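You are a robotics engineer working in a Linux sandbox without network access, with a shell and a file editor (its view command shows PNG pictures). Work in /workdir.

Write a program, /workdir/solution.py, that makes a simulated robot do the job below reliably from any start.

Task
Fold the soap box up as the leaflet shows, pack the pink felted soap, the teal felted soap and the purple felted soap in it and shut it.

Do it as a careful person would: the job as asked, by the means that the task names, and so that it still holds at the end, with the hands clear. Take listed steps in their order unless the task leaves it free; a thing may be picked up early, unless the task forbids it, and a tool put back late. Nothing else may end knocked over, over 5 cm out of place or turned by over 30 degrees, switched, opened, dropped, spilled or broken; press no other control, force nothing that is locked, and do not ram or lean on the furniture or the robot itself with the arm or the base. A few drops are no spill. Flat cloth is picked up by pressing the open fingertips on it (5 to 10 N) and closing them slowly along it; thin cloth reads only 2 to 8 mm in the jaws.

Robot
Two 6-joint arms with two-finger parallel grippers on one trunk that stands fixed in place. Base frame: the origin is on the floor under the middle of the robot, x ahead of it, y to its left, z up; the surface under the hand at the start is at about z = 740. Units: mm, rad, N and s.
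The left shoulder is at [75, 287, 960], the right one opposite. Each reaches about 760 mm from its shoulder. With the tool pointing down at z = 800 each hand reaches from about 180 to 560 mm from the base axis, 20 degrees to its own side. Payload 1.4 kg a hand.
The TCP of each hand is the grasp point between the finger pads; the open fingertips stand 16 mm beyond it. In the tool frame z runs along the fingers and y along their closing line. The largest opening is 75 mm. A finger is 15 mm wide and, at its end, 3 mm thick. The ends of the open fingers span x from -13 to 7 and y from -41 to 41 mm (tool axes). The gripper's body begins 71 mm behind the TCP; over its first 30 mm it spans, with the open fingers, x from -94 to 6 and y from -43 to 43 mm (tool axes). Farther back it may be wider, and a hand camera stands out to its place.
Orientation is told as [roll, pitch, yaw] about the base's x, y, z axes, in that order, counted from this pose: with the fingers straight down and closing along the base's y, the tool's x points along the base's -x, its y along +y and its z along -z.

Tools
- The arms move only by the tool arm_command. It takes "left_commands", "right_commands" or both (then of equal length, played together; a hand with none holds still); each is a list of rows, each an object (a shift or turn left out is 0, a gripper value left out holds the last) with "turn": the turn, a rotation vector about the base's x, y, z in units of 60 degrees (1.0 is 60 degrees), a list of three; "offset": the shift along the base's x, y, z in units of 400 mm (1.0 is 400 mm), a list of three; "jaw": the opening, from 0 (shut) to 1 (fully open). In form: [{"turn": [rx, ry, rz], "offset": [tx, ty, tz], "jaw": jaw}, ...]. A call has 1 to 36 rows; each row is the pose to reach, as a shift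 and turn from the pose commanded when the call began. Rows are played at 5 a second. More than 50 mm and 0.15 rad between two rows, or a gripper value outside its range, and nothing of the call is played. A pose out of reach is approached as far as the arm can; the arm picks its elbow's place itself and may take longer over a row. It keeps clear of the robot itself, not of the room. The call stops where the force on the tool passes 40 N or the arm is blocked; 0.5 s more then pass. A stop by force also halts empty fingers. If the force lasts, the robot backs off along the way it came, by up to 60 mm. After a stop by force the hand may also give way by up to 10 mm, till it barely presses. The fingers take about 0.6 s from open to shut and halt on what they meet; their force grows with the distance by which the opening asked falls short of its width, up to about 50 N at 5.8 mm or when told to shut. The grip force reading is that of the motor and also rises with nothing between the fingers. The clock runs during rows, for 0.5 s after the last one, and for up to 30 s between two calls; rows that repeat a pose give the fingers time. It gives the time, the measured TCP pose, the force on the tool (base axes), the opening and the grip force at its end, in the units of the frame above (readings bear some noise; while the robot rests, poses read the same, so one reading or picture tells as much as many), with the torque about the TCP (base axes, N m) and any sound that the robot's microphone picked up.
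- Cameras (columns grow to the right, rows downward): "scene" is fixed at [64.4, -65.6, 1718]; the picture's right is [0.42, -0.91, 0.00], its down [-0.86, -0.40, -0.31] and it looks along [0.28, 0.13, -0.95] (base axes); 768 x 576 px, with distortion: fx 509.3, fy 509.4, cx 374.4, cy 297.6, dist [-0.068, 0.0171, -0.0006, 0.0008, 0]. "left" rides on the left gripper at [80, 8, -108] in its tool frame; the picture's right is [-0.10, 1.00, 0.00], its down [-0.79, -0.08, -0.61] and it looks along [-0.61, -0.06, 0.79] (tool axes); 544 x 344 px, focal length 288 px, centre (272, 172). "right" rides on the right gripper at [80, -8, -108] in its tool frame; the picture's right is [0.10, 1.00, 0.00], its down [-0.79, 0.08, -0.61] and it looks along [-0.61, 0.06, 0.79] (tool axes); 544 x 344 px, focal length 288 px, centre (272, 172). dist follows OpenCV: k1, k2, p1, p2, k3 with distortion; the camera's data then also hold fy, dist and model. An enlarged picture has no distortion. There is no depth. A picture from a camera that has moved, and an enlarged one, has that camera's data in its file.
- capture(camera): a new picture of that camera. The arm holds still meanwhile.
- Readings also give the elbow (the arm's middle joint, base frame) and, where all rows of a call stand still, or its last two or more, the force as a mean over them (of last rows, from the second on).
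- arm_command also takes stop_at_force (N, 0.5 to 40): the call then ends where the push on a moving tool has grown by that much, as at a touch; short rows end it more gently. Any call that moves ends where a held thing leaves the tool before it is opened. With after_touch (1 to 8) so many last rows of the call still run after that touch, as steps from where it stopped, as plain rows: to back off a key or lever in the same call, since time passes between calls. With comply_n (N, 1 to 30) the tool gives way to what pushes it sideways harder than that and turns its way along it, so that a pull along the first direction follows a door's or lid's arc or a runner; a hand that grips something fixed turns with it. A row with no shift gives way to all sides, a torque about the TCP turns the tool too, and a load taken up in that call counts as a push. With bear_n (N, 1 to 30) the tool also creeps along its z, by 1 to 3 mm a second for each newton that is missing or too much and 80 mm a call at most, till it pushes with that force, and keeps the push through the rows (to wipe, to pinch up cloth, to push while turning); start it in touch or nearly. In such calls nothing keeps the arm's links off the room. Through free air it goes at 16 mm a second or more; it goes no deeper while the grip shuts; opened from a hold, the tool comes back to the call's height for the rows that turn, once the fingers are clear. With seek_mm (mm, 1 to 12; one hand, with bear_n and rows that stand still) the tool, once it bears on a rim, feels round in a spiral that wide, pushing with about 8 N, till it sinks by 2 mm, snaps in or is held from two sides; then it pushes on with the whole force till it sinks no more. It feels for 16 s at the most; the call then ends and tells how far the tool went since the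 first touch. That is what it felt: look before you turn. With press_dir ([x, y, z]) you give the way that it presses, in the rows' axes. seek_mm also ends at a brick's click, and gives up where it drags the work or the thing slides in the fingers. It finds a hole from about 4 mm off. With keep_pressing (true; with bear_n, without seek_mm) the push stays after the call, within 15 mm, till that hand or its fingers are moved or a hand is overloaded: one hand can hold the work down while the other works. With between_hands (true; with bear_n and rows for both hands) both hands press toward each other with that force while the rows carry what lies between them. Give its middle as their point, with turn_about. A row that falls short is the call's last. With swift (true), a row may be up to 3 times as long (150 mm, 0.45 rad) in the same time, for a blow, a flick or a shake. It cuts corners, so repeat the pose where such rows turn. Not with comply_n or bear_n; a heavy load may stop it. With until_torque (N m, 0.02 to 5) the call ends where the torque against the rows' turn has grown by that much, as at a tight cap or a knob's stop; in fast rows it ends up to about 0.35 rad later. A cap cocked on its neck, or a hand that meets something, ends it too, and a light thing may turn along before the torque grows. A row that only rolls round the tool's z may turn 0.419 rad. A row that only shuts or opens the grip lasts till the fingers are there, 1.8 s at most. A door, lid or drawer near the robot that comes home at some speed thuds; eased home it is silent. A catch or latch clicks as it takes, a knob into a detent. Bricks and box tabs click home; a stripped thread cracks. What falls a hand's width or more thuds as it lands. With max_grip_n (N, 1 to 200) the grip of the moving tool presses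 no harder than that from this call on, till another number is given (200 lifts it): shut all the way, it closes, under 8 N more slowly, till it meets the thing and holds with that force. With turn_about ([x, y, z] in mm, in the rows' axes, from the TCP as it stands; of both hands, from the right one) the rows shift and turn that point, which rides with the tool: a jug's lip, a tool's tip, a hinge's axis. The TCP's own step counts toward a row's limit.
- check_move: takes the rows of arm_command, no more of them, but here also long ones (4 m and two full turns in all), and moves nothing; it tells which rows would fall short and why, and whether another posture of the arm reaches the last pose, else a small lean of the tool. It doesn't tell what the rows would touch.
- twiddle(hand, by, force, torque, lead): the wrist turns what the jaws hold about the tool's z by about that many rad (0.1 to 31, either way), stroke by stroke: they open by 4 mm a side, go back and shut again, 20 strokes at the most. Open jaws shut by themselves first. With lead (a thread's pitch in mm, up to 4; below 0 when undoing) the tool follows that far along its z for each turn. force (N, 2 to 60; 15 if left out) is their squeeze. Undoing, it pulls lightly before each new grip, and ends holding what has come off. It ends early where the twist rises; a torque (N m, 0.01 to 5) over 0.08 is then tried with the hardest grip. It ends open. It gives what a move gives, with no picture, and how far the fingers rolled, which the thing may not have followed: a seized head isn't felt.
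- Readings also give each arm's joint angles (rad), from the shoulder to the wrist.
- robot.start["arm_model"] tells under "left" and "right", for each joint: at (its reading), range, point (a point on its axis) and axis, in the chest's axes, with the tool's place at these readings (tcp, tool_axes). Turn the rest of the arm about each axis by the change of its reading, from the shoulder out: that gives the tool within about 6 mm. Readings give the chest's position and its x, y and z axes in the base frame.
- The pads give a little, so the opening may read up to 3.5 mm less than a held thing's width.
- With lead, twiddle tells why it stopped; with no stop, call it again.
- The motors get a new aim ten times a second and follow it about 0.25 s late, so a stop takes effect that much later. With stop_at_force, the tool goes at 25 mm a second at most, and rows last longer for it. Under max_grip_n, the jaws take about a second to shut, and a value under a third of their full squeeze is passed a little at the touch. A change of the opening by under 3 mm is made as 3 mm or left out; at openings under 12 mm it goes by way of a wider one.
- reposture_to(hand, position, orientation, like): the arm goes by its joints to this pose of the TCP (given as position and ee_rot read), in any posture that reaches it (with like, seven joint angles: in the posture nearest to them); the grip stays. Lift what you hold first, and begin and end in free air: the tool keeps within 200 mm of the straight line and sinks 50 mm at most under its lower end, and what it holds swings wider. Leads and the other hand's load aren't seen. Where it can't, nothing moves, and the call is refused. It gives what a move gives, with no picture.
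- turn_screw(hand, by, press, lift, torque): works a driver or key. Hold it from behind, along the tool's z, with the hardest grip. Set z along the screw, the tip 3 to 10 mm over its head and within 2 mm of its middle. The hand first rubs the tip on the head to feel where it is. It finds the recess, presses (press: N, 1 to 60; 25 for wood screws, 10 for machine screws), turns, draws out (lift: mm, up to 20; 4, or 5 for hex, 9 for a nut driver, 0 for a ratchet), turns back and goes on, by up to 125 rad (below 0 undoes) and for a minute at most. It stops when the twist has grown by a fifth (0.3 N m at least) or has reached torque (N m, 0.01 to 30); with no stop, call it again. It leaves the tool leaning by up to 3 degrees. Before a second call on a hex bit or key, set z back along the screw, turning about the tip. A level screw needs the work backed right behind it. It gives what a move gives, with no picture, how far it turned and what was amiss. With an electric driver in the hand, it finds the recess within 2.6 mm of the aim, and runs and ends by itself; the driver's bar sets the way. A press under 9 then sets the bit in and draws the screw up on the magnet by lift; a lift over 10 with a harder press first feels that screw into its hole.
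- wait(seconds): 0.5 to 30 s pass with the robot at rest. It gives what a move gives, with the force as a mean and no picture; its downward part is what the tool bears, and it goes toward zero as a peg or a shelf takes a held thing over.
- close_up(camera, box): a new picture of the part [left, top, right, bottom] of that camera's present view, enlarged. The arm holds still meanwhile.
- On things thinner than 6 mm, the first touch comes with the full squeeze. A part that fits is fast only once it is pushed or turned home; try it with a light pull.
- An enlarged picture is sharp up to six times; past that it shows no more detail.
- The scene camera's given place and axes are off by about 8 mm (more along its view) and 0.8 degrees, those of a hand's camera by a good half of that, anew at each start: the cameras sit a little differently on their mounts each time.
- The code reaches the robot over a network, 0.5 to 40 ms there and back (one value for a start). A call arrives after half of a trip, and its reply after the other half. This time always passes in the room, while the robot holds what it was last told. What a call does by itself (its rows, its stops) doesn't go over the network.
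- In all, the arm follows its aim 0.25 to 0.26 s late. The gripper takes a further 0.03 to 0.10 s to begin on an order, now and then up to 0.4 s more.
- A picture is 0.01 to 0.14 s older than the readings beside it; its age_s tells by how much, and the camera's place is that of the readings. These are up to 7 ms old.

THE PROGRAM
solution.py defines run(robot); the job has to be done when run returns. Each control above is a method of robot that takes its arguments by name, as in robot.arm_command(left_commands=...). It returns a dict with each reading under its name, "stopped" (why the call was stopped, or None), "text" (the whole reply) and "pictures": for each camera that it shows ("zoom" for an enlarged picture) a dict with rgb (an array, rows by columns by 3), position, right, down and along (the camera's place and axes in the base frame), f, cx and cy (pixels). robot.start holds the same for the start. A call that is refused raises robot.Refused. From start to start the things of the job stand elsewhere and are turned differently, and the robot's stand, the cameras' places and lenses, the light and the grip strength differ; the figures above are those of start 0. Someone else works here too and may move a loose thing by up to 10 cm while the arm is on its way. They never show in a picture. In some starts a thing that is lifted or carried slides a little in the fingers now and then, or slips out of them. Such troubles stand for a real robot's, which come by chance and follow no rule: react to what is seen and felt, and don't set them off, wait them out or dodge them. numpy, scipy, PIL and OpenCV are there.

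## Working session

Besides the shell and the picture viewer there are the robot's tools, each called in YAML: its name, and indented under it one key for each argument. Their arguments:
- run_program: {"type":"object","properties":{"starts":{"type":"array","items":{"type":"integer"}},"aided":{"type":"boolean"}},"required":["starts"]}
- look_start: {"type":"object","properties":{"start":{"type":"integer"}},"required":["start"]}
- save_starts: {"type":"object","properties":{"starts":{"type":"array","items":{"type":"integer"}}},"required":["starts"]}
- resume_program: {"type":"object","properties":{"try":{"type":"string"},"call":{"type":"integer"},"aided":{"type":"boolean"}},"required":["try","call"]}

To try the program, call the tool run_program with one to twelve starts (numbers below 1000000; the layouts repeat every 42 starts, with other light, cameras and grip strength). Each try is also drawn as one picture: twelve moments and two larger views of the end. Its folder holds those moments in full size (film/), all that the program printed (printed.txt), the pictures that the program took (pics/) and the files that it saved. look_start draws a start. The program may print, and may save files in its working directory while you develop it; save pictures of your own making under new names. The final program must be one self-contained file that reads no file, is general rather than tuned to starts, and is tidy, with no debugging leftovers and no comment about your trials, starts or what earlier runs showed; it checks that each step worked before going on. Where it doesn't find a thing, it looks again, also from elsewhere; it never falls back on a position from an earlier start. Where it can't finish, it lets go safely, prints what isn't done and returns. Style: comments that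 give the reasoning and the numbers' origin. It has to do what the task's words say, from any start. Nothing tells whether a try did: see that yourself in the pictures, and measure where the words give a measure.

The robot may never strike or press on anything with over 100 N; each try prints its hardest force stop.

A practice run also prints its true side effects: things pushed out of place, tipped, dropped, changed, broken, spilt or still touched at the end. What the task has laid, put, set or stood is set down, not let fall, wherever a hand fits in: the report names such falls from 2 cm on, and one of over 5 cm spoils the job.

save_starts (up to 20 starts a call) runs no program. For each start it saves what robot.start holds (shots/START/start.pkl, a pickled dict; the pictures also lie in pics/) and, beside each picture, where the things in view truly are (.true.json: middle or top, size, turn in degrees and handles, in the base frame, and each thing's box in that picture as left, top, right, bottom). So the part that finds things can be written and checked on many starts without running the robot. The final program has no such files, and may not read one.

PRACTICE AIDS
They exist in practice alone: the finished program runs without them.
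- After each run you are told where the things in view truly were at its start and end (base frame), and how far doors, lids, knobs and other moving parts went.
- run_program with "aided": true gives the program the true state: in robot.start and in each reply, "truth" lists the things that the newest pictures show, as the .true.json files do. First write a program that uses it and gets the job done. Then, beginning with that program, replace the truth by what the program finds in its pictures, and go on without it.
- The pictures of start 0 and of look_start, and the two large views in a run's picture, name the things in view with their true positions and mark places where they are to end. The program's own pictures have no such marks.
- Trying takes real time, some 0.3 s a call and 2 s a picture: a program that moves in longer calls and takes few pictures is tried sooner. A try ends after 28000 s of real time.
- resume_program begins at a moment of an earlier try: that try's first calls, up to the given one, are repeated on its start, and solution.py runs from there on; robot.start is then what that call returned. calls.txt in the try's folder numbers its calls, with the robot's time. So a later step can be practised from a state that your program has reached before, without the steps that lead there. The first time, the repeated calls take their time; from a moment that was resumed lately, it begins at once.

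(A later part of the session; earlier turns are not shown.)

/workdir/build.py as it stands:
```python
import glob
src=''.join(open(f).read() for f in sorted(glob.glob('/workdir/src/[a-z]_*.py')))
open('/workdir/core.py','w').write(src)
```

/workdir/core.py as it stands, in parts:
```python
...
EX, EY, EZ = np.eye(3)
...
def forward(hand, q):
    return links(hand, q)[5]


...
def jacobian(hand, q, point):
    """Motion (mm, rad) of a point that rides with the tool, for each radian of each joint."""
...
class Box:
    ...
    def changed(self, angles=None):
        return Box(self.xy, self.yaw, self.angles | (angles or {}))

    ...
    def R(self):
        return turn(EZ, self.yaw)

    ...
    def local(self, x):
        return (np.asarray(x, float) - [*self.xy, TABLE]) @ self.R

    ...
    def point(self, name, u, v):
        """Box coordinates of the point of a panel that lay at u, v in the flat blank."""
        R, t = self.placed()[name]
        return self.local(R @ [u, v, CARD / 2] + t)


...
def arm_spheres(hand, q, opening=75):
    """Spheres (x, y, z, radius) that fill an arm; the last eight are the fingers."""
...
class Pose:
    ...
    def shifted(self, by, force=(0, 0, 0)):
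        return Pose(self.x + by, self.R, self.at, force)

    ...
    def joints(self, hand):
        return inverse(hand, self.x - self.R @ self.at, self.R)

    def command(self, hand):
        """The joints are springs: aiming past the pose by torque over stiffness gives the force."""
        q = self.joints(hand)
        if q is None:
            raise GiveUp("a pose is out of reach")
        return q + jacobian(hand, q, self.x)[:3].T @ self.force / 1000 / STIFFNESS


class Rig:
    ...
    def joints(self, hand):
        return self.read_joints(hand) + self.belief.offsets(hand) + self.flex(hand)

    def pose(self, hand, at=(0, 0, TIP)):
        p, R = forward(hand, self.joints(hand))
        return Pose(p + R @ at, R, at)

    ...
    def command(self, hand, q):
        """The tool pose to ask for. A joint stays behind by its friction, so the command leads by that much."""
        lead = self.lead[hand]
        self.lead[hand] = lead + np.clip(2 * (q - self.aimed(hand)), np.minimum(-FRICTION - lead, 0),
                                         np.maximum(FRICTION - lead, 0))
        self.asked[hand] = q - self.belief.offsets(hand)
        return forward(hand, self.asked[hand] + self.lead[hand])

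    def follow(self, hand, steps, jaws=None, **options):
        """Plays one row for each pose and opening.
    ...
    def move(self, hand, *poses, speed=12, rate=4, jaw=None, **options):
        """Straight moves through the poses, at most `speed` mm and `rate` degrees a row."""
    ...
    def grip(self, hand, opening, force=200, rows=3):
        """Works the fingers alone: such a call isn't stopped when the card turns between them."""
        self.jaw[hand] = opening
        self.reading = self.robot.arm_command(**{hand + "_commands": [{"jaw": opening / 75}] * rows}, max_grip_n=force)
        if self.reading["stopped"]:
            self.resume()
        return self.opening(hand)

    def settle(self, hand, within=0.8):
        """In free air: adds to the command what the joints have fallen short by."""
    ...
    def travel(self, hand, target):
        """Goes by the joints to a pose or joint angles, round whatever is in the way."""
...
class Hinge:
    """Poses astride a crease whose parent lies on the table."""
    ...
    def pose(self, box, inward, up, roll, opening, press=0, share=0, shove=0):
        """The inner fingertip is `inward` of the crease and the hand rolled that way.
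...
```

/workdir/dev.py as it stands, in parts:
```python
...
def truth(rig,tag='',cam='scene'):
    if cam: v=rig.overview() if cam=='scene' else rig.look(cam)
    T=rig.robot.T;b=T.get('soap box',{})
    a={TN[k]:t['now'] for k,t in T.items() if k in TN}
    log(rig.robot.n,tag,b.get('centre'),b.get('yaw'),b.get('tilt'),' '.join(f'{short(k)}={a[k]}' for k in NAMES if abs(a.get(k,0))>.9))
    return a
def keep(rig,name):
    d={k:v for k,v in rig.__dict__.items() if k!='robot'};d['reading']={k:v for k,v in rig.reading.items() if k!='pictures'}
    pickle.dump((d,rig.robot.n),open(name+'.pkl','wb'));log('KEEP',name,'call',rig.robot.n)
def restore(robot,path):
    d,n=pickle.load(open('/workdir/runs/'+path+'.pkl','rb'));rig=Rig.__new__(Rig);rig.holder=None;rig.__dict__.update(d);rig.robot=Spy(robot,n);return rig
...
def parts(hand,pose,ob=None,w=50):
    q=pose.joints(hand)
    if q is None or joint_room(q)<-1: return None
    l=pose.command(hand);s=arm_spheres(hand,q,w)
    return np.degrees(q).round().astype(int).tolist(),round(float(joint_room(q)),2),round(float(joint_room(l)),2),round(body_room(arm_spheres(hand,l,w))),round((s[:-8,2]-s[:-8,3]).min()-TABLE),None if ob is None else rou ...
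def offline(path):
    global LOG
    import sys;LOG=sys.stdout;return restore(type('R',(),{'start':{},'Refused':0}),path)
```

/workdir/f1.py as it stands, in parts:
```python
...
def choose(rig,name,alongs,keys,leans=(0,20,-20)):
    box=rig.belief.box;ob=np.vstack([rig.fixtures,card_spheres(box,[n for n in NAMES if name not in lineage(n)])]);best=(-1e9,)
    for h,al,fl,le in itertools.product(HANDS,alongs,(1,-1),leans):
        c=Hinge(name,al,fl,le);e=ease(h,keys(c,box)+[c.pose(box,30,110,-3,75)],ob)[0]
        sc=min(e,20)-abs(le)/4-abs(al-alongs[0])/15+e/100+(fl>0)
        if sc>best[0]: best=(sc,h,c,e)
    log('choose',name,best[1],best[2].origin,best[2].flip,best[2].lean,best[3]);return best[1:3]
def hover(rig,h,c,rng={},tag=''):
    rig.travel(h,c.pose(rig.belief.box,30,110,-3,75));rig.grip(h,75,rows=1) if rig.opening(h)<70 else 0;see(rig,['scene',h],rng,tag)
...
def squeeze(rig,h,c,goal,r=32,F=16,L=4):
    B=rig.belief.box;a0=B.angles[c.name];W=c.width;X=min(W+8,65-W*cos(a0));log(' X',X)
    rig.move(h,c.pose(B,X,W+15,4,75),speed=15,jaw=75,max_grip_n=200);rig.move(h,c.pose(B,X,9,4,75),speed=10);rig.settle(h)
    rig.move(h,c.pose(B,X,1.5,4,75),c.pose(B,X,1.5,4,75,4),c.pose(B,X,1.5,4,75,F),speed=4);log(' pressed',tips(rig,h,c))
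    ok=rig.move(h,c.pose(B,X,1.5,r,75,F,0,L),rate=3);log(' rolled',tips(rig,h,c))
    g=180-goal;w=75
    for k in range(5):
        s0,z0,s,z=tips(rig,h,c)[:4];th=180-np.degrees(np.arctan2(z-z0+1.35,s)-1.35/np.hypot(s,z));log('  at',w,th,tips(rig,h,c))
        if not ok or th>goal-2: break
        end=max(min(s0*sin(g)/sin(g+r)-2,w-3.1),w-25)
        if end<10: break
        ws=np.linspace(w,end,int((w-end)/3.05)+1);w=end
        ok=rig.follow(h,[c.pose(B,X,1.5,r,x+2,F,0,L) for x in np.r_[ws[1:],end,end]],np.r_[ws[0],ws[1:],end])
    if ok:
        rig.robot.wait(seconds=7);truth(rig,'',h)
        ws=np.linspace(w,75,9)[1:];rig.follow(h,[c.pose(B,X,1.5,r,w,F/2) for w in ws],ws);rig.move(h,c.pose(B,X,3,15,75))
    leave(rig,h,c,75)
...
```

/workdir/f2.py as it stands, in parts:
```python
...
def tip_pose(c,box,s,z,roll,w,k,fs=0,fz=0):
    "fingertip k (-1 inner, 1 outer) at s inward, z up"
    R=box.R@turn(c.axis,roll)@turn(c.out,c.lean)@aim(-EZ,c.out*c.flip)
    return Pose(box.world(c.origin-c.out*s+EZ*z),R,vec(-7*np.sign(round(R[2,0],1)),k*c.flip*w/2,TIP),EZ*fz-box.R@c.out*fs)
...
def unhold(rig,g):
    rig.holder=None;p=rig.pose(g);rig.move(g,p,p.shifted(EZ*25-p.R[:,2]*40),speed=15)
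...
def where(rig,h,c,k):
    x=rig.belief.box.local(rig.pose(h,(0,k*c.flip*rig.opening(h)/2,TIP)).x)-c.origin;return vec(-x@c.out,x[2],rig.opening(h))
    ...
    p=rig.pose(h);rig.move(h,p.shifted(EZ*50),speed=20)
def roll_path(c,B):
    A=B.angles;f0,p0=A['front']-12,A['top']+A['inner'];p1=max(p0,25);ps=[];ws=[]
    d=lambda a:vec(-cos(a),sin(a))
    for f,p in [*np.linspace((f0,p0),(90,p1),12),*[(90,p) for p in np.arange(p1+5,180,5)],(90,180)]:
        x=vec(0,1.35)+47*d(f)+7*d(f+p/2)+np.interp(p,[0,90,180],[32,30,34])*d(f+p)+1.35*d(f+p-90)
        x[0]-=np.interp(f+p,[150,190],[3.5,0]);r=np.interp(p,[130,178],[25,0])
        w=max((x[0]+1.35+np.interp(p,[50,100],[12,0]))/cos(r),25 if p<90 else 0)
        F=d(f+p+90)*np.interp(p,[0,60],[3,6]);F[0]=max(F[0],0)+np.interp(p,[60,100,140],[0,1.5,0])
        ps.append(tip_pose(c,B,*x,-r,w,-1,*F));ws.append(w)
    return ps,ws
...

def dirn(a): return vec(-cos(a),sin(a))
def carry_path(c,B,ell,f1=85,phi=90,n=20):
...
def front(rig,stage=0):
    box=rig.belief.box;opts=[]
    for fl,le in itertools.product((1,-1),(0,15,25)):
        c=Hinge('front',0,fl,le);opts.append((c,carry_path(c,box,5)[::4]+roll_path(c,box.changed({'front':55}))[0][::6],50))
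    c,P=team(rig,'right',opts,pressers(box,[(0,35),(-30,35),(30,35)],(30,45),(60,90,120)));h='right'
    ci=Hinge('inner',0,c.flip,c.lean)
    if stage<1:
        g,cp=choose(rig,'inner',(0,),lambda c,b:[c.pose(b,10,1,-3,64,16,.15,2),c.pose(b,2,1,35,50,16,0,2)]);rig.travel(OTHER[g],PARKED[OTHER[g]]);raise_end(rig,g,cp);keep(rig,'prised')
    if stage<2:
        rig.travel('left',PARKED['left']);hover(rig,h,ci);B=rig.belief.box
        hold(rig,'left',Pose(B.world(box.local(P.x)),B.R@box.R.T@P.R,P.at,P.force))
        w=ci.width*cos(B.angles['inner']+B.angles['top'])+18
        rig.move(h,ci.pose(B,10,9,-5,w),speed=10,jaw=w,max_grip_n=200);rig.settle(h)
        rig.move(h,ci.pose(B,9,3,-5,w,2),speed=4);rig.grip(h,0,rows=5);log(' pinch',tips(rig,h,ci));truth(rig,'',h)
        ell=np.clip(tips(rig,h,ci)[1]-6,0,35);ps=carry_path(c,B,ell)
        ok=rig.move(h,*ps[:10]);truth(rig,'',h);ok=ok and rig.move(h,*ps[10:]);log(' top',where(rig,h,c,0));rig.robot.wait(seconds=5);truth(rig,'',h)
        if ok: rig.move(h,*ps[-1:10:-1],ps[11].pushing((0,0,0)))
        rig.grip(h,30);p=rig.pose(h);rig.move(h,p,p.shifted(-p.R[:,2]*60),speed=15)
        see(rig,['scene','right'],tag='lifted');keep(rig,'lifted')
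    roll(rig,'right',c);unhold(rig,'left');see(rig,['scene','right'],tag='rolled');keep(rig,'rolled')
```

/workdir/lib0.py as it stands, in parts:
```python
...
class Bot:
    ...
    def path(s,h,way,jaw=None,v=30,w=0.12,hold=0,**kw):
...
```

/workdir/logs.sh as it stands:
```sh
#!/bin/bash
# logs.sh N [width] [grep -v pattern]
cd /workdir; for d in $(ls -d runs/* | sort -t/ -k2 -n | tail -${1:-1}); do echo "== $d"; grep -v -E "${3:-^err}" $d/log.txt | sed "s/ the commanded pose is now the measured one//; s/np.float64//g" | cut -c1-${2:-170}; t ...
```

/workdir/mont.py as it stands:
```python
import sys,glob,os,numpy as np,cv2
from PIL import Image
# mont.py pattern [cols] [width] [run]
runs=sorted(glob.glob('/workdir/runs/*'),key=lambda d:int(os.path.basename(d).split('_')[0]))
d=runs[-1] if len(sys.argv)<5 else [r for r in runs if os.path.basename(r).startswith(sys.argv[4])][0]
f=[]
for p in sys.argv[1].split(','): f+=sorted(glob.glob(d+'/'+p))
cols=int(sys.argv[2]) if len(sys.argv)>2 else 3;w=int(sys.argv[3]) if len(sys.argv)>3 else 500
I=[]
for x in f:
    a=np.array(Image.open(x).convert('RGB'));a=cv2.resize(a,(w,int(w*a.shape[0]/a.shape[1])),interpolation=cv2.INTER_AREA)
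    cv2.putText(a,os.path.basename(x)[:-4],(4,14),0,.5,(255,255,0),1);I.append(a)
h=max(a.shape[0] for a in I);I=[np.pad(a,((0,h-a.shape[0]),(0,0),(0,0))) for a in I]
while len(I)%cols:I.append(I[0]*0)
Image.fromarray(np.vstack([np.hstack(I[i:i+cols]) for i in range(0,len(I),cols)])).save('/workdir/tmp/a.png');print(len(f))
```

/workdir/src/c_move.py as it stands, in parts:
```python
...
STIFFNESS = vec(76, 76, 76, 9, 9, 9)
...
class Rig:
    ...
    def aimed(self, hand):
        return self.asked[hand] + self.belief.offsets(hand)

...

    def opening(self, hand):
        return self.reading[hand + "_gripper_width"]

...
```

```bash
cd /workdir && ./logs.sh 1 200; python3 mont.py 'o*lifted.jpg,o*rolled.jpg' 2 500
```

```text
== runs/045_start25
team 3 87 9.2 -1 15 [  0.  -86.5   0. ] [-0.  35.   1.5] [ 0.4 -0.6 -0.7] [-0.9  0.  -0.4]
choose inner left [   0.  -140.5    0. ] -1 20 18.1
265 pr [382.0, 190.0, 742.0] -7.0 0 far=75.7 FFE=72.2 FBE=-3.4 near=73.9 NFE=71.3 NBE=74.8
   seen [390.4 186.5] -6.9 {} [572. 874.]
 near [  1.8   6.  -47.6   3.8  49.4   0.7]
 pressed [  2.2   7.2 -47.2   5.2  49.4   0.4]
 clamp 43.5 [ -0.3   7.  -45.3   5.2  45.    8.9]
 rolled [  3.6   7.5 -32.5  32.4  43.9   4. ]
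284 pr [382.0, 191.0, 742.0] -7.0 0 inner=13.3 far=75.7 FFE=72.1 FBE=-3.4 near=73.9 NFE=71.3 NBE=74.6
   seen [390.  188.1] -7.2 {} [577. 870.]
 near [  3.6   5.8 -45.    3.6  48.6   2.8]
 pressed [  4.    6.6 -44.6   4.5  48.6   3. ]
 clamp 42.3 [  0.9   6.6 -43.2   4.8  44.1   8.6]
 rolled [  3.7   7.8 -31.6  32.   42.8   0.7]
302 pr [381.0, 193.0, 742.0] -7.0 0 top=1.1 inner=22.2 far=75.7 FFE=72.0 FBE=-3.4 near=73.9 NFE=71.2 NBE=74.5
   seen [389.8 190.9] -7.3 {} [576. 867.]
 near [  2.8   6.2 -43.9   4.1  46.8   2.7]
 pressed [  3.9   6.8 -42.9   4.8  46.8   1.7]
 clamp 40.2 [ -0.1   7.1 -40.7   5.5  40.6   5. ]
  TEXT 312 ['stopped in row 6 (left hand): the held thing left the tool;']
 rolled [ -1.3   7.4 -40.6  14.2  39.9   0.3]
321 pr [382.0, 193.0, 742.0] -7.0 0 top=1.1 inner=21.9 far=75.7 FFE=71.9 FBE=-3.4 near=73.9 NFE=71.1 NBE=74.4
   seen [390.5 189.8] -6.8 {} [574. 871.]
 near [  3.6   6.4 -42.7   4.1  46.4   2.8]
 pressed [  4.4   6.8 -41.7   4.7  46.2   1.9]
 clamp 40.3 [  0.8   7.1 -40.3   5.4  41.2   6.2]
 rolled [  4.1   7.1 -28.7  29.6  39.8   0.1]
340 pr [383.0, 195.0, 742.0] -7.0 0 top=1.2 inner=29.3 far=75.7 FFE=71.8 FBE=-3.4 near=73.9 NFE=71.1 NBE=74.4
   seen [391.7 192. ] -6.5 {} [575. 871.]
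KEEP prised call 340
344  [383.0, 195.0, 742.0] -7.0 0 top=1.2 inner=29.3 far=75.7 FFE=71.8 FBE=-3.4 near=73.9 NFE=71.1 NBE=74.4
   seen [389.5 194.8] -6.6 {} [711. 949.]
 pinch [-3.2 28.6 -5.1 28.3  1.9 57.1]
360  [383.0, 195.0, 741.0] -6.0 0 top=5.7 inner=75.3 far=75.7 FFE=71.8 FBE=-3.4 near=73.9 NFE=71.0 NBE=74.4
362  [383.0, 194.0, 741.0] -6.0 0 front=43.1 top=4.1 inner=42.6 far=75.6 FFE=72.0 FBE=-3.4 near=73.9 NFE=71.0 NBE=74.4
 top [-11.9  81.3   2.1]
365  [383.0, 194.0, 741.0] -6.0 0 front=77.6 top=-1.8 inner=15.7 far=75.3 FFE=85.7 FBE=-3.4 near=73.9 NFE=85.4 NBE=74.4
370 lifted [383.0, 194.0, 741.0] -6.0 0 front=42.6 inner=37.7 far=75.3 FFE=72.3 FBE=-3.4 near=73.9 NFE=71.5 NBE=74.4
   seen [388.4 195.2] -6.2 {} [584. 956.]
KEEP lifted call 370
 roll -29 [28.8 81.2 34. ] [17.1 80.2] 33.6
374  [383.0, 194.0, 741.0] -6.0 0 front=42.5 inner=37.7 far=75.0 FFE=72.3 FBE=-3.4 near=73.8 NFE=71.5 NBE=74.4
 roll -19 [15.9 32.1 42. ] [33.9 55.5] 41.9
376  [383.0, 194.0, 741.0] -6.0 0 front=25.7 inner=32.9 far=75.0 FFE=72.3 FBE=-3.4 near=73.8 NFE=71.5 NBE=74.4
 roll -11 [14.4 17.8 35.9] [32.  32.7] 36.8
378  [383.0, 194.0, 741.0] -6.0 0 front=1.3 inner=32.9 far=75.0 FFE=72.3 FBE=-3.4 near=73.8 NFE=71.5 NBE=74.4
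 roll -5 [10.9 10.8 21.8] [20.2 19.4] 21.9
380  [383.0, 194.0, 741.0] -6.0 0 front=14.0 inner=32.9 far=75.0 FFE=72.3 FBE=-3.4 near=73.8 NFE=71.5 NBE=74.4
 roll 0 [ 8.6 14.8 10.2] [ 8.4 14.4] 9.7
382  [383.0, 194.0, 741.0] -6.0 0 front=14.8 inner=32.9 far=75.0 FFE=72.3 FBE=-3.4 near=73.8 NFE=71.5 NBE=74.4
 shut [ 4.3 11.3  2.4] 0.2
384  [383.0, 194.0, 741.0] -6.0 0 front=14.8 inner=32.9 far=75.0 FFE=72.3 FBE=-3.4 near=73.8 NFE=71.5 NBE=74.4
389 rolled [383.0, 194.0, 742.0] -6.0 0 front=14.8 inner=32.9 far=75.0 FFE=72.3 FBE=-3.4 near=73.8 NFE=71.5 NBE=74.4
   seen [388.1 195.8] -6.2 {} [542. 942.]
KEEP rolled call 389
4
```

```bash
cd /workdir && ls runs/045_start25 runs/045_start25/pics | tr '\n' ' '; grep -n -E "^(36[5-9]|37[0-9])" runs/045_start25/calls.txt | cut -c1-160
```

```text
runs/045_start25: calls.txt film film.png lifted.pkl log.txt o01l_pr.jpg o01s_pr.jpg o02l_pr.jpg o02s_pr.jpg o03l_pr.jpg o03s_pr.jpg o04l_pr.jpg o04s_pr.jpg o05l_pr.jpg o05s_pr.jpg o06r_.jpg o06s_.jpg o07r_lifted.jpg o07s_lifted.jpg o08r_rolled.jpg o08s_rolled.jpg pics printed.txt prised.pkl rolled.pkl solution.py v01.pkl v02.pkl v03.pkl v04.pkl v05.pkl v06.pkl v07.pkl v08.pkl  runs/045_start25/pics: 304_left.json 304_left.png 307_zoom.json 307_zoom.png 308_left.json 308_left.png 327_zoom.json 327_zoom.png 328_left.json 328_left.png 346_zoom.json 346_zoom.png 347_left.json 347_left.png 366_zoom.json 366_zoom.png 367_left.json 367_left.png 386_zoom.json 386_zoom.png 387_left.json 387_left.png 390_zoom.json 390_zoom.png 391_right.json 391_right.png 408_right.json 408_right.png 410_right.json 410_right.png 413_right.json 413_right.png 417_zoom.json 417_zoom.png 418_right.json 418_right.png 423_right.json 423_right.png 425_right.json 425_right.png 427_right.json 427_right.png 429_right.json 429_right.png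 431_right.json 431_right.png 433_right.json 433_right.png 437_zoom.json 437_zoom.png 438_right.json 438_right.png 365:365 588.8 s capture
366:366 591.8 s arm_command
367:367 593.1 s arm_command
368:368 594.6 s arm_command
369:369 594.6 s close_up
370:370 594.6 s capture
371:371 596.6 s arm_command
372:372 598.5 s arm_command
373:373 601.6 s arm_command
374:374 601.6 s capture
375:375 604.2 s arm_command
376:376 604.2 s capture
377:377 606.9 s arm_command
378:378 606.9 s capture
379:379 608.6 s arm_command
```

```bash
cd /workdir; python3 mont.py 'pics/413_right.png,pics/418_right.png,pics/423_right.png,pics/425_right.png' 2 544 045
```

```text
4
```

View /workdir/tmp/a.png

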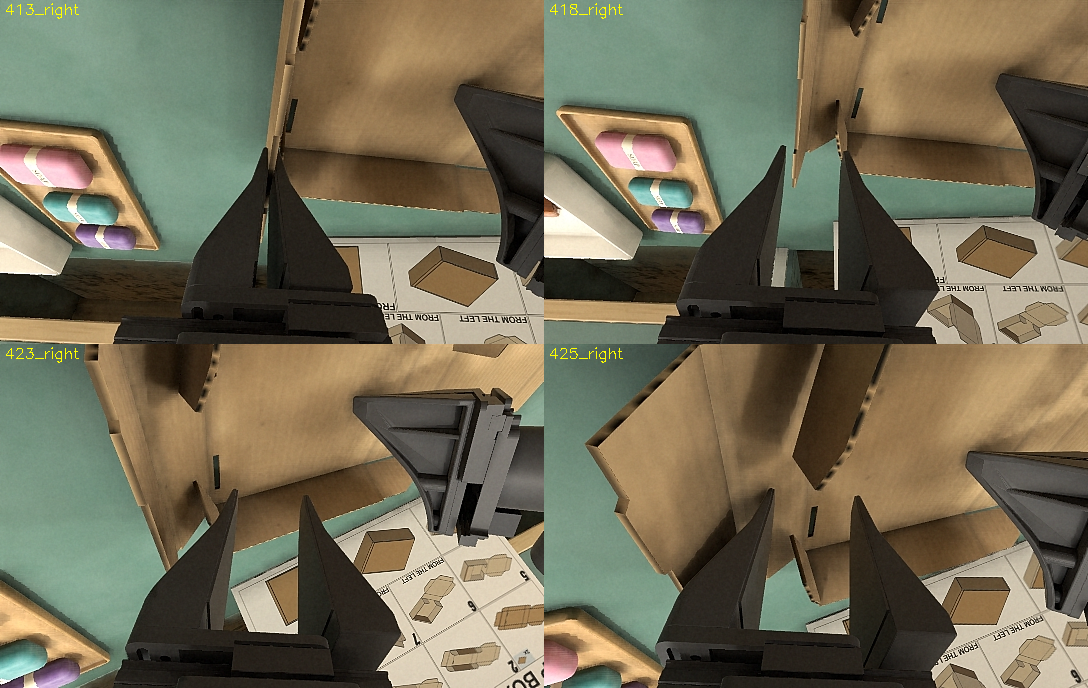

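```bash
cd /workdir && python3 - <<'E'
from f2 import *
rig=offline('045_start25/lifted');B=rig.belief.box;c=Hinge('front',0,-1,15)
print(B.angles)
ps,ws=roll_path(c,B)
for p,w in list(zip(ps,ws))[::2]: 
    x=B.local(p.x)-c.origin;p0,R0=forward('right',p.command('right'));y=B.local(p0+R0@p.at)-c.origin
    print(x[1:],round(w),p.force@B.R,'cmd',y[1:])
print([ (B.point(n,0,v)-c.origin)[1:] for n,v in(('front',-133.5),('top',-140.5),('inner',-185))])
E
```

```text
{'front': 42.6, 'top': 0.8, 'inner': 37.7, 'back': 0.0, 'lid': -0.0, 'flap': 0.0, 'far': 75.3, 'far front ear': 72.3, 'far back ear': -3.4, 'far wing': 0.1, 'near': 73.9, 'near front ear': 71.5, 'near back ear': 74.4, 'near wing': 0.0}
[-60.8  59.2] 25 [-0.   4.6  1.8] cmd [-24.2  91.5]
[-49.  69.] 25 [0.  4.8 0.9] cmd [-14.1  97.5]
[-35.5  76.3] 25 [ 0.   4.9 -0.1] cmd [-3.7 99.8]
[-20.9  81. ] 25 [ 0.   4.8 -1. ] cmd [ 6.6 98.3]
[-5.7 82.8] 25 [ 0.   4.6 -1.9] cmd [16.5 92.9]
[ 9.6 81.8] 25 [ 0.   4.1 -2.7] cmd [25.3 84.1]
[19.5 78.3] 36 [-0.   3.8 -3.6] cmd [27.8 72.6]
[23.6 74. ] 40 [-0.   3.4 -4.6] cmd [24.  59.6]
[27.3 69.2] 41 [ 0.   2.8 -5.4] cmd [19.3 46.7]
[30.6 63.9] 42 [ 0.   2.2 -5.8] cmd [16.1 36. ]
[33.  58.3] 42 [ 0.   1.6 -6. ] cmd [12.5 26.2]
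[34.7 52.7] 42 [ 0.   1.3 -6. ] cmd [11.6 19.1]
[35.6 46.9] 41 [-0.   1.4 -5.8] cmd [14.  14.9]
[34.9 41. ] 40 [ 0.   1.  -5.5] cmd [12.3  9.7]
[33.2 35.4] 38 [ 0.   0.6 -5. ] cmd [10.6  5.9]
[30.5 30.1] 35 [-0.   0.2 -4.4] cmd [9.3 4. ]
[27.  25.3] 30 [ 0.   0.  -3.6] cmd [9.6 5. ]
[22.7 21.2] 25 [ 0.   0.  -2.7] cmd [11.1  7.2]
[17.7 17.8] 19 [ 0.   0.  -1.7] cmd [11.5  9.7]
[12.1 15.4] 14 [ 0.   0.  -0.7] cmd [10.2 12.4]
[ 8.4 14.4] 10 [ 0.  0. -0.] cmd [ 8.4 14.4]
[array([-34.6,  33.2]), array([-39.7,  38. ]), array([-46.6,  81.9])]
```

```bash
cd /workdir && python3 - <<'E'
s=open('f2.py').read()
a=s.index('def roll_path');b=s.index('def dirn')
s=s[:a]+'''def roll_path(c,B,r0=55):
    keys=np.array([(-88,30,r0,46,0,0),(-25,31,r0,46,0,0),(-1.4,32,r0,46,5,-3),(-1.4,32,45,44,6,-3),(-1.4,32,30,41,6,-3.5),(-1.4,32,15,38,6,-4),(-1.4,32,0,34,6,-4),(-1.4,26,0,26,6,-4),(-1.4,21,0,17,6,-3),(-1.4,20,0,10,5,-2)],float)
    ps,ws,marks=[],[],[]
    for a,b,n in zip(keys,keys[1:],(8,6,4,5,5,5,4,3,3)):
        for s,z,r,w,fs,fz in np.linspace(a,b,n+1)[1:]: ps.append(tip_pose(c,B,s,z,-r,w,1,fs,fz));ws.append(w)
        marks.append(len(ps))
    return ps,ws,marks
def roll(rig,h,c):
    B=rig.belief.box;ps,ws,marks=roll_path(c,B);P=ps[0]
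    rig.travel(h,P.shifted(EZ*15-P.R[:,2]*15));rig.move(h,P,jaw=ws[0]);rig.settle(h,2);a=0
    for b in marks:
        ok=rig.follow(h,ps[a:b],ws[a:b]);log(' roll',b,where(rig,h,c,1),where(rig,h,c,-1),(B.local(ps[b-1].x)-c.origin)[1:],ws[b-1]);truth(rig,'',h);a=b
        if not ok: break
    if ok: rig.grip(h,0,25,rows=6);log(' shut',where(rig,h,c,1),rig.reading[h+'_gripper_force']);truth(rig,'',h)
    p=rig.pose(h);rig.move(h,p);rig.grip(h,30);rig.move(h,p.shifted(EZ*70),speed=20)
'''+s[b:]
s=s.replace("roll_path(c,box.changed({'front':55}))[0][::6]","roll_path(c,box)[0][::6]")
open('f2.py','w').write(s)
E
cat > solution.py <<'E'
import sys;sys.path.insert(0,'/workdir')
from f2 import *
def run(robot):
    rig=restore(robot,'045_start25/lifted');c=Hinge('front',0,-1,15)
    roll(rig,'right',c);unhold(rig,'left');see(rig,['scene','right'],tag='rolled');keep(rig,'rolled')
E
python3 - <<'E'
from f2 import *
rig=offline('045_start25/lifted');B=rig.belief.box;c=Hinge('front',0,-1,15)
ps,ws,m=roll_path(c,B);L=arm_spheres('left',rig.joints('left'),0)
for k in [1]+m:
    p=ps[k-1];p0,R0=forward('right',p.command('right'));y=B.local(p0+R0@p.at)-c.origin
    print((B.local(p.x)-c.origin)[1:],'cmd',y[1:],parts('right',p,L,ws[k-1]))
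E
```

```text
[-80.1  30.1] cmd [-80.1  30.1] ([32, 38, 130, -39, 63, 60], 0.79, 0.79, 65, 49, 234)
[-25.  31.] cmd [-25.  31.] ([39, 42, 120, -35, 68, 64], 0.92, 0.92, 71, 50, 179)
[-1.4 32. ] cmd [ 6.3 32.2] ([41, 44, 115, -33, 70, 66], 0.92, 0.91, 68, 51, 156)
[-1.4 32. ] cmd [16.9 41.4] ([43, 42, 108, -15, 76, 62], 0.98, 0.97, 71, 63, 141)
[-1.4 32. ] cmd [26.2 41.3] ([47, 45, 93, 10, 85, 58], 1.04, 1.02, 75, 78, 119)
[-1.4 32. ] cmd [36.6 36.6] ([50, 53, 71, 35, 94, 57], 0.93, 1.03, 79, 88, 97)
[-1.4 32. ] cmd [46.1 28.6] ([53, 72, 33, 67, 103, 58], 0.37, 0.52, 83, 93, 67)
[-1.4 26. ] cmd [45.8 23.6] ([53, 70, 38, 64, 103, 58], 0.43, 0.58, 83, 87, 65)
[-1.4 21. ] cmd [47.3 24.1] ([52, 69, 43, 61, 103, 58], 0.48, 0.62, 83, 82, 64)
[-1.4 20. ] cmd [40.  24.9] ([52, 67, 45, 59, 103, 57], 0.5, 0.62, 83, 81, 66)
```

resume_program:
  try: "045_start25"
  call: 370
  aided: true

```text
start 25: the program ran to its end; ended at 627 s after 28 calls; force stops 0; side effects: none; picture: runs/046_start25/film.png
truly, at the start (base frame, mm): soap box middle [388.0, 188.0, 741.0], turned -5.0 degrees; pink felted soap middle [485.0, -131.0, 755.0], turned -97.0 degrees; soap box inside top [388.0, 190.0, 743.0], turned -5.0 degrees; teal felted soap middle [569.0, -140.0, 755.0], turned -97.0 degrees; purple felted soap middle [654.0, -150.0, 755.0], turned -97.0 degrees; soap box left front ear middle [268.0, 87.0, 741.0], turned to -0.0 degrees (shut 90.0, open 0.0); soap box left side middle [278.0, 199.0, 741.0], turned to 0.0 degrees (shut 90.0, open 0.0); soap box front wall middle [377.0, 79.0, 741.0], turned to -0.0 degrees (shut 90.0, open 0.0); soap box wall top middle [375.0, 52.0, 741.0], turned to -0.0 degrees (shut 90.0, open 0.0); soap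 box inner wall middle [372.0, 26.0, 741.0], turned to 0.0 degrees (shut 90.0, open 0.0); soap box left back ear middle [289.0, 308.0, 741.0], turned to 0.0 degrees (shut 90.0, open 0.0); soap box right front ear middle [487.0, 66.0, 741.0], turned to -0.0 degrees (shut 90.0, open 0.0); soap box back wall middle [398.0, 298.0, 741.0], turned to -0.0 degrees (shut 90.0, open 0.0); soap box right side middle [497.0, 178.0, 741.0], turned to 0.0 degrees (shut 90.0, open 0.0); soap box right back ear middle [508.0, 287.0, 741.0], turned to 0.0 degrees (shut 90.0, open 0.0); soap box left lid wing middle [309.0, 415.0, 741.0], turned to 0.0 degrees (shut 90.0, open 0.0)
truly, at the end (base frame, mm): soap box middle [383.0, 194.0, 742.0], turned -6.0 degrees; pink felted soap middle [485.0, -131.0, 755.0], turned -97.0 degrees; soap box inside top [383.0, 196.0, 743.0], turned -6.0 degrees; teal felted soap middle [569.0, -140.0, 755.0], turned -97.0 degrees; purple felted soap middle [654.0, -150.0, 755.0], turned -97.0 degrees; soap box left back ear middle [326.0, 292.0, 770.0], turned to 74.4 degrees (shut 90.0, open 0.0); soap box back wall middle [395.0, 304.0, 741.0], turned to -0.0 degrees (shut 90.0, open 0.0); soap box inner wall middle [371.0, 78.0, 808.0], turned to 37.8 degrees (shut 90.0, open 0.0); soap box wall top middle [371.0, 79.0, 782.0], turned to 1.4 degrees (shut 90.0, open 0.0); soap box left side middle [292.0, 204.0, 765.0], turned to 76.5 degrees (shut 90.0, open 0.0); soap box right back ear middle [488.0, 293.0, 764.0], turned to -3.4 degrees (shut 90.0, open 0.0); soap box right front ear middle [437.0, 99.0, 771.0], turned to 78.1 degrees (shut 90.0, open 0.0); soap box front wall middle [372.0, 95.0, 761.0], turned to 54.0 degrees (shut 90.0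, open 0.0); soap box right side middle [475.0, 184.0, 765.0], turned to 76.6 degrees (shut 90.0, open 0.0); soap box left front ear middle [310.0, 113.0, 771.0], turned to 78.0 degrees (shut 90.0, open 0.0); soap box lid middle [407.0, 408.0, 741.0], turned to 0.0 degrees (shut 90.0, open 0.0)
truly, parts that move: soap box left front ear turns from 90 (shut) to 0 (open) degrees: -0 at the start, -0 to 118.6 on the way, 78 at the end; soap box left side turns from 90 (shut) to 0 (open) degrees: 0 at the start, 0 to 76.9 on the way, 76.5 at the end; soap box front wall turns from 90 (shut) to 0 (open) degrees: -0 at the start, -0.3 to 95.7 on the way, 54 at the end; soap box wall top turns from 90 (shut) to 0 (open) degrees: -0 at the start, -1.8 to 14.6 on the way, 1.4 at the end; soap box inner wall turns from 90 (shut) to 0 (open) degrees: 0 at the start, 0 to 75.3 on the way, 37.8 at the end; soap box left back ear turns from 90 (shut) to 0 (open) degrees: 0 at the start, 0 to 74.8 on the way, 74.4 at the end; soap box right front ear turns from 90 (shut) to 0 (open) degrees: -0 at the start, -0 to 119.6 on the way, 78.1 at the end; soap box back wall turns from 90 (shut) to 0 (open) degrees: -0 at the start, -0 to 0.1 on the way, -0 at the end
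```

```bash
cd /workdir && ./logs.sh 1 200; python3 mont.py 'o*rolled.jpg' 2 500
```

```text
== runs/046_start25
 roll 8 [-28.4  31.2  45.8] [-2.4 68.9 45.8] [-25.  31.] 46.0
374  [383.0, 194.0, 741.0] -6.0 0 front=75.5 top=3.5 inner=45.0 far=75.1 FFE=85.0 FBE=-3.4 near=73.9 NFE=84.7 NBE=74.4
 roll 14 [ 1.  33.8 46. ] [27.2 71.5 46. ] [-1.4 32. ] 46.0
376  [383.0, 194.0, 741.0] -6.0 0 front=91.6 top=5.0 inner=49.9 far=75.3 FFE=94.9 FBE=-3.4 near=74.8 NFE=94.7 NBE=74.4
 roll 18 [ 2.3 33.9 43. ] [32.2 64.7 43. ] [-1.4 32. ] 44.0
378  [383.0, 194.0, 741.0] -6.0 0 front=94.1 top=7.7 inner=59.3 far=75.3 FFE=105.8 FBE=-3.4 near=75.0 NFE=105.4 NBE=74.4
 roll 23 [ 2.7 40.  40.9] [37.5 61.5 40.9] [-1.4 32. ] 41.0
380  [383.0, 194.0, 741.0] -6.0 0 front=94.3 top=9.3 inner=67.0 far=75.0 FFE=107.4 FBE=-3.4 near=75.2 NFE=106.7 NBE=74.4
 roll 28 [ 2.6 50.4 37.4] [38.4 61.4 37.4] [-1.4 32. ] 38.0
382  [383.0, 195.0, 741.0] -6.0 0 front=94.7 top=10.5 inner=67.9 far=75.7 FFE=108.6 FBE=-3.4 near=75.7 NFE=108.2 NBE=74.4
 roll 33 [13.1 60.2 34.4] [47.4 62.5 34.4] [-1.4 32. ] 34.0
384  [383.0, 195.0, 741.0] -6.0 0 front=94.7 top=12.5 inner=68.3 far=76.4 FFE=110.1 FBE=-3.4 near=76.5 NFE=109.9 NBE=74.4
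 roll 37 [17.4 60.4 25.8] [43.1 62.5 25.8] [-1.4 26. ] 26.0
386  [383.0, 195.0, 741.0] -6.0 0 front=94.9 top=13.6 inner=67.6 far=76.6 FFE=111.6 FBE=-3.4 near=76.7 NFE=111.0 NBE=74.4
 roll 40 [18.9 60.1 17.2] [36.1 61.5 17.2] [-1.4 21. ] 17.0
388  [383.0, 195.0, 741.0] -6.0 0 front=95.1 top=14.4 inner=67.3 far=76.7 FFE=113.1 FBE=-3.4 near=76.9 NFE=111.6 NBE=74.4
 roll 43 [21.1 60.2  9.8] [30.9 61.1  9.8] [-1.4 20. ] 10.0
390  [383.0, 195.0, 741.0] -6.0 0 front=95.5 top=14.6 inner=67.7 far=76.7 FFE=119.1 FBE=-3.4 near=76.6 NFE=116.5 NBE=74.4
 shut [22.1 59.2  0. ] 32.9
392  [383.0, 195.0, 741.0] -6.0 0 front=95.7 top=14.3 inner=68.4 far=76.4 FFE=119.6 FBE=-3.4 near=76.5 NFE=118.6 NBE=74.4
398 rolled [383.0, 194.0, 742.0] -6.0 0 front=54.0 top=1.4 inner=37.8 far=76.6 FFE=78.1 FBE=-3.4 near=76.5 NFE=78.0 NBE=74.4
   seen [388.6 195.2] -6.2 {} [574. 930.]
KEEP rolled call 398
2
```

```bash
cd /workdir && python3 - <<'E'
s=open('f1.py').read()
s=s.replace("rig.robot.wait(seconds=7);truth(rig,'',h)\n        ws=","rig.robot.wait(seconds=7 if goal>110 else .5);truth(rig,'',h)\n        ws=")
s+='''def nudge(rig,name):
    h,c=choose(rig,name,(0,-20,20),lambda c,b:[c.pose(b,48,2,4,75,14),c.pose(b,48,2,32,75,14)])
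    rig.travel(OTHER[h],PARKED[OTHER[h]]);hover(rig,h,c);squeeze(rig,h,c,96,F=12,L=2);hover(rig,h,c,tag='nudged')
'''
open('f1.py','w').write(s)
E
cat > solution.py <<'E'
import sys;sys.path.insert(0,'/workdir')
from f2 import *
def run(robot):
    rig=restore(robot,'045_start25/prised');nudge(rig,'near');nudge(rig,'far');keep(rig,'nudged');front(rig,1)
E
```

```text
(no output)
```

resume_program:
  try: "045_start25"
  call: 340
  aided: true

```text
start 25: the program crashed; ended at 693 s after 102 calls; force stops 0; side effects: soap box is still touched; soap box inner is still touched; picture: runs/047_start25/film.png
truly, at the start (base frame, mm): soap box middle [388.0, 188.0, 741.0], turned -5.0 degrees; pink felted soap middle [485.0, -131.0, 755.0], turned -97.0 degrees; soap box inside top [388.0, 190.0, 743.0], turned -5.0 degrees; teal felted soap middle [569.0, -140.0, 755.0], turned -97.0 degrees; purple felted soap middle [654.0, -150.0, 755.0], turned -97.0 degrees; soap box left front ear middle [268.0, 87.0, 741.0], turned to -0.0 degrees (shut 90.0, open 0.0); soap box left side middle [278.0, 199.0, 741.0], turned to 0.0 degrees (shut 90.0, open 0.0); soap box front wall middle [377.0, 79.0, 741.0], turned to -0.0 degrees (shut 90.0, open 0.0); soap box wall top middle [375.0, 52.0, 741.0], turned to -0.0 degrees (shut 90.0, open 0.0); soap box inner wall middle [372.0, 26.0, 741.0], turned to 0.0 degrees (shut 90.0, open 0.0); soap box left back ear middle [289.0, 308.0, 741.0], turned to 0.0 degrees (shut 90.0, open 0.0); soap box right front ear middle [487.0, 66.0, 741.0], turned to -0.0 degrees (shut 90.0, open 0.0); soap box back wall middle [398.0, 298.0, 741.0], turned to -0.0 degrees (shut 90.0, open 0.0); soap box right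 side middle [497.0, 178.0, 741.0], turned to 0.0 degrees (shut 90.0, open 0.0); soap box right back ear middle [508.0, 287.0, 741.0], turned to 0.0 degrees (shut 90.0, open 0.0); soap box left lid wing middle [309.0, 415.0, 741.0], turned to 0.0 degrees (shut 90.0, open 0.0)
truly, at the end (base frame, mm): soap box middle [386.0, 197.0, 741.0], turned -6.0 degrees; pink felted soap middle [485.0, -131.0, 755.0], turned -97.0 degrees; soap box inside top [386.0, 199.0, 743.0], turned -6.0 degrees; teal felted soap middle [569.0, -140.0, 755.0], turned -97.0 degrees; purple felted soap middle [654.0, -150.0, 755.0], turned -97.0 degrees; soap box wall top middle [377.0, 110.0, 792.0], turned to 4.4 degrees (shut 90.0, open 0.0); soap box inner wall middle [380.0, 133.0, 797.0], turned to 82.1 degrees (shut 90.0, open 0.0); soap box front wall middle [378.0, 110.0, 765.0], turned to 88.7 degrees (shut 90.0, open 0.0); soap box right side middle [475.0, 188.0, 765.0], turned to 82.9 degrees (shut 90.0, open 0.0); soap box right front ear middle [438.0, 108.0, 768.0], turned to 89.4 degrees (shut 90.0, open 0.0); soap box left front ear middle [318.0, 120.0, 768.0], turned to 89.4 degrees (shut 90.0, open 0.0); soap box back wall middle [397.0, 307.0, 741.0], turned to 0.0 degrees (shut 90.0, open 0.0); soap box left back ear middle [331.0, 293.0, 768.0], turned to 74.3 degrees (shut 90.0, open 0.0); soap box left side middle [297.0, 206.0, 765.0], turned to 82.9 degrees (shut 90.0, open 0.0); soap box lid middle [407.0, 411.0, 741.0], turned to -0.0 degrees (shut 90.0, open 0.0); soap box right lid wing middle [507.0, 404.0, 742.0], turned to 0.1 degrees (shut 90.0, open 0.0)
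truly, parts that move: soap box left front ear turns from 90 (shut) to 0 (open) degrees: -0 at the start, -0 to 93 on the way, 89.4 at the end; soap box left side turns from 90 (shut) to 0 (open) degrees: 0 at the start, 0 to 92.1 on the way, 82.9 at the end; soap box front wall turns from 90 (shut) to 0 (open) degrees: -0 at the start, -0.3 to 91.1 on the way, 88.7 at the end; soap box wall top turns from 90 (shut) to 0 (open) degrees: -0 at the start, -1.9 to 9.2 on the way, 4.4 at the end; soap box inner wall turns from 90 (shut) to 0 (open) degrees: 0 at the start, 0 to 114 on the way, 82.1 at the end; soap box left back ear turns from 90 (shut) to 0 (open) degrees: 0 at the start, 0 to 74.8 on the way, 74.3 at the end; soap box right front ear turns from 90 (shut) to 0 (open) degrees: -0 at the start, -0 to 93 on the way, 89.4 at the end; soap box back wall turns from 90 (shut) to 0 (open) degrees: -0 at the start, -0 to 0.1 on the way, 0 at the end
Traceback (most recent call last):
  File "solution.py", line 4, in run
    rig=restore(robot,'045_start25/prised');nudge(rig,'near');nudge(rig,'far');keep(rig,'nudged');front(rig,1)
                                                                                                  ~~~~~^^^^^^^
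  File "/workdir/f2.py", line 89, in front
    roll(rig,'right',c);unhold(rig,'left');see(rig,['scene','right'],tag='rolled');keep(rig,'rolled')
    ~~~~^^^^^^^^^^^^^^^
  File "/workdir/f2.py", line 57, in roll
    p=rig.pose(h);rig.move(h,p);rig.grip(h,30);rig.move(h,p.shifted(EZ*70),speed=20)
                                               ~~~~~~~~^^^^^^^^^^^^^^^^^^^^^^^^^^^^^
  File "/workdir/core.py", line 735, in move
    (p0, R0), (p1, R1) = forward(hand, start.command(hand)), forward(hand, pose.command(hand))
                                                                           ~~~~~~~~~~~~^^^^^^
  File "/workdir/core.py", line 619, in command
    raise GiveUp("a pose is out of reach")
core.GiveUp: a pose is out of reach
```

```bash
cd /workdir && ./logs.sh 1 200 'seen|pressed|rolled \[ '; python3 mont.py 'o*rolled.jpg' 2 500
```

```text
== runs/047_start25
choose near left [-86.5   0.    0. ] 1 0 42.3
344  [383.0, 195.0, 742.0] -7.0 0 top=1.2 inner=29.3 far=75.7 FFE=71.8 FBE=-3.4 near=73.9 NFE=71.1 NBE=74.4
 X 52.0
  at 75 75.2 [ 50.4   4.1 -12.2  43.9  74.2   0. ]
  at 53.8 89.8 [43.6  4.4 -1.3 34.9 54.3  0.4]
  at 46.2 98.7 [41.2  4.8  3.  30.8 46.2  2.3]
356  [400.0, 195.0, 741.0] -5.0 0 top=1.2 inner=29.2 far=75.7 FFE=71.8 FBE=-3.4 near=92.1 NFE=71.0 NBE=74.4
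364 nudged [402.0, 195.0, 742.0] -5.0 0 top=1.2 inner=29.1 far=75.7 FFE=71.8 FBE=-3.4 near=85.4 NFE=71.0 NBE=74.4
choose far left [86.5 20.   0. ] 1 0 33.4
368  [402.0, 195.0, 742.0] -5.0 0 top=1.2 inner=29.1 far=75.7 FFE=71.8 FBE=-3.4 near=85.4 NFE=71.0 NBE=74.4
 X 53.4
  at 75 76.4 [ 51.2   5.3 -11.2  45.   74.    0.1]
  at 54.7 93.8 [47.1  6.7  1.  37.7 55.6  3.9]
  at 50.1 94.5 [42.9  9.4  1.3 37.9 50.4  3.5]
380  [391.0, 197.0, 741.0] -6.0 0 top=1.1 inner=29.1 far=92.1 FFE=71.8 FBE=-3.4 near=85.2 NFE=71.0 NBE=74.3
388 nudged [385.0, 198.0, 742.0] -6.0 0 top=1.1 inner=29.1 far=84.8 FFE=71.8 FBE=-3.4 near=85.1 NFE=71.0 NBE=74.3
KEEP nudged call 388
team 3 83 9.2 -1 15 [  0.  -86.5   0. ] [30.  35.   1.5] [ 0.2 -0.4 -0.9] [-1.   0.  -0.3]
392  [385.0, 198.0, 742.0] -6.0 0 top=1.1 inner=29.1 far=84.8 FFE=71.8 FBE=-3.4 near=85.1 NFE=71.0 NBE=74.3
 pinch [-4.5 26.9 -6.4 26.6  1.9 56.8]
408  [386.0, 197.0, 741.0] -6.0 0 top=6.3 inner=74.8 far=84.8 FFE=71.8 FBE=-3.4 near=85.1 NFE=71.0 NBE=74.3
410  [386.0, 197.0, 741.0] -6.0 0 front=43.4 top=4.2 inner=42.6 far=79.4 FFE=75.8 FBE=-3.4 near=78.9 NFE=75.3 NBE=74.3
 top [-12.6  79.4   1.9]
413  [386.0, 197.0, 741.0] -6.0 0 front=79.0 top=-1.9 inner=14.4 far=77.0 FFE=86.5 FBE=-3.4 near=76.8 NFE=86.5 NBE=74.3
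418 lifted [386.0, 197.0, 741.0] -6.0 0 front=43.3 top=1.5 inner=36.8 far=77.0 FFE=73.5 FBE=-3.4 near=76.8 NFE=73.3 NBE=74.3
KEEP lifted call 418
 roll 8 [-29.   31.8  45.8] [-2.7 69.3 45.8] [-25.  31.] 46.0
422  [386.0, 197.0, 741.0] -6.0 0 front=76.2 top=3.2 inner=43.1 far=75.9 FFE=85.4 FBE=-3.4 near=75.8 NFE=85.4 NBE=74.3
 roll 14 [ 0.1 34.4 45.9] [26.2 72.1 45.9] [-1.4 32. ] 46.0
424  [386.0, 197.0, 741.0] -6.0 0 front=91.0 top=5.1 inner=50.5 far=76.0 FFE=92.2 FBE=-3.4 near=76.0 NFE=92.3 NBE=74.3
 roll 18 [ 0.1 37.4 43. ] [29.7 68.6 43. ] [-1.4 32. ] 44.0
426  [386.0, 197.0, 741.0] -6.0 0 front=91.0 top=5.7 inner=58.8 far=76.6 FFE=92.4 FBE=-3.4 near=76.6 NFE=92.4 NBE=74.3
 roll 23 [ 0.1 38.8 40.6] [34.8 59.8 40.6] [-1.4 32. ] 41.0
428  [386.0, 197.0, 741.0] -6.0 0 front=91.1 top=7.0 inner=75.8 far=77.7 FFE=93.0 FBE=-3.4 near=77.7 NFE=93.0 NBE=74.3
 roll 28 [-0.1 44.5 38.2] [36.6 55.3 38.2] [-1.4 32. ] 38.0
430  [386.0, 197.0, 741.0] -6.0 0 front=91.0 top=8.2 inner=84.0 far=78.6 FFE=92.9 FBE=-3.4 near=78.6 NFE=92.9 NBE=74.3
 roll 33 [-1.2 51.8 35.2] [34.  52.3 35.2] [-1.4 32. ] 34.0
432  [386.0, 197.0, 741.0] -6.0 0 front=91.0 top=7.7 inner=91.7 far=79.6 FFE=92.3 FBE=-3.4 near=79.6 NFE=92.3 NBE=74.3
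 roll 37 [-0.9 52.8 27.6] [26.7 53.3 27.6] [-1.4 26. ] 26.0
434  [386.0, 197.0, 741.0] -6.0 0 front=90.8 top=6.6 inner=96.8 far=80.2 FFE=91.5 FBE=-3.4 near=80.2 NFE=91.5 NBE=74.3
 roll 40 [-0.5 52.3 20.4] [19.9 52.9 20.4] [-1.4 21. ] 17.0
436  [386.0, 197.0, 741.0] -6.0 0 front=90.8 top=6.5 inner=102.2 far=80.7 FFE=91.0 FBE=-3.4 near=80.7 NFE=91.0 NBE=74.3
 roll 43 [-0.9 51.8 15.1] [14.2 52.2 15.1] [-1.4 20. ] 10.0
438  [386.0, 197.0, 741.0] -6.0 0 front=90.7 top=6.6 inner=107.4 far=81.5 FFE=90.8 FBE=-3.4 near=81.5 NFE=90.8 NBE=74.3
 shut [-0.2 52.4 12.4] 21.4
440  [386.0, 197.0, 741.0] -6.0 0 front=90.7 top=6.6 inner=114.0 far=82.8 FFE=90.7 FBE=-3.4 near=82.8 NFE=90.7 NBE=74.3
                                                                           ~~~~~~~~~~~~^^^^^^
  File "/workdir/core.py", line 619, in command
    raise GiveUp("a pose is out of reach")
core.GiveUp: a pose is out of reachTraceback (most recent call last):
  File "/workdir/mont.py", line 13, in <module>
    h=max(a.shape[0] for a in I);I=[np.pad(a,((0,h-a.shape[0]),(0,0),(0,0))) for a in I]
ValueError: max() iterable argument is empty
```

```bash
cd /workdir && python3 - <<'E'
s=open('src/c_move.py').read()
s=s.replace('''    def opening(self, hand):
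''','''    def push(self, hand, at):
        """The force at a tool point that would explain how far it has stayed behind its command."""
        q = self.joints(hand)
        J = jacobian(hand, q, self.pose(hand, at).x)[:3]
        return 1000 * np.linalg.solve(J / STIFFNESS @ J.T, J @ (self.aimed(hand) - q))

    def opening(self, hand):
''',1)
open('src/c_move.py','w').write(s)
s=open('f2.py').read()
a=s.index('def roll(rig');b=s.index('def dirn')
s=s[:a]+'''def roll(rig,h,c,FM=21):
    B=rig.belief.box;ps,ws,marks=roll_path(c,B);P=ps[0]
    rig.travel(h,P.shifted(EZ*15-P.R[:,2]*15));rig.move(h,P,jaw=ws[0]);rig.settle(h,2)
    ok=rig.follow(h,ps[:marks[1]],ws[:marks[1]]);fz=-3
    for z,r,w in ((30,45,45),(30,30,42),(30,15,39),(30,5,36),(27,0,29),(22,0,21),(20,0,14)):
        for k in range(3):
            P=tip_pose(c,B,-1.4,z,-r,w,1,6,fz);ok=rig.move(h,P,jaw=w,rate=3,speed=6)
            f=rig.push(h,P.at)@B.R;o=where(rig,h,c,1);fz=np.clip(f[2],-FM,-3)
            log(' roll',z,r,w,o,where(rig,h,c,-1),f,rig.reading[h+'_contact_force'],rig.reading[h+'_gripper_force']);truth(rig,'',h)
            if not ok or o[1]<z+7 or P.force[2]<=-FM: break
        if not ok: break
    if ok: rig.grip(h,0,35,rows=6);log(' shut',where(rig,h,c,1),rig.reading[h+'_gripper_force']);truth(rig,'',h);keep(rig,'clamped')
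    p=rig.pose(h);rig.move(h,p);rig.grip(h,30);rig.move(h,p.shifted(-p.R[:,2]*60-B.R[:,1]*10),speed=20)
'''+s[b:]
open('f2.py','w').write(s)
E
python3 build.py
cat > solution.py <<'E'
import sys;sys.path.insert(0,'/workdir')
from f2 import *
def run(robot):
    rig=restore(robot,'047_start25/lifted');c=Hinge('front',0,-1,20)
    roll(rig,'right',c);unhold(rig,'left');see(rig,['scene','right'],tag='rolled');keep(rig,'rolled')
E
```

```text
(no output)
```

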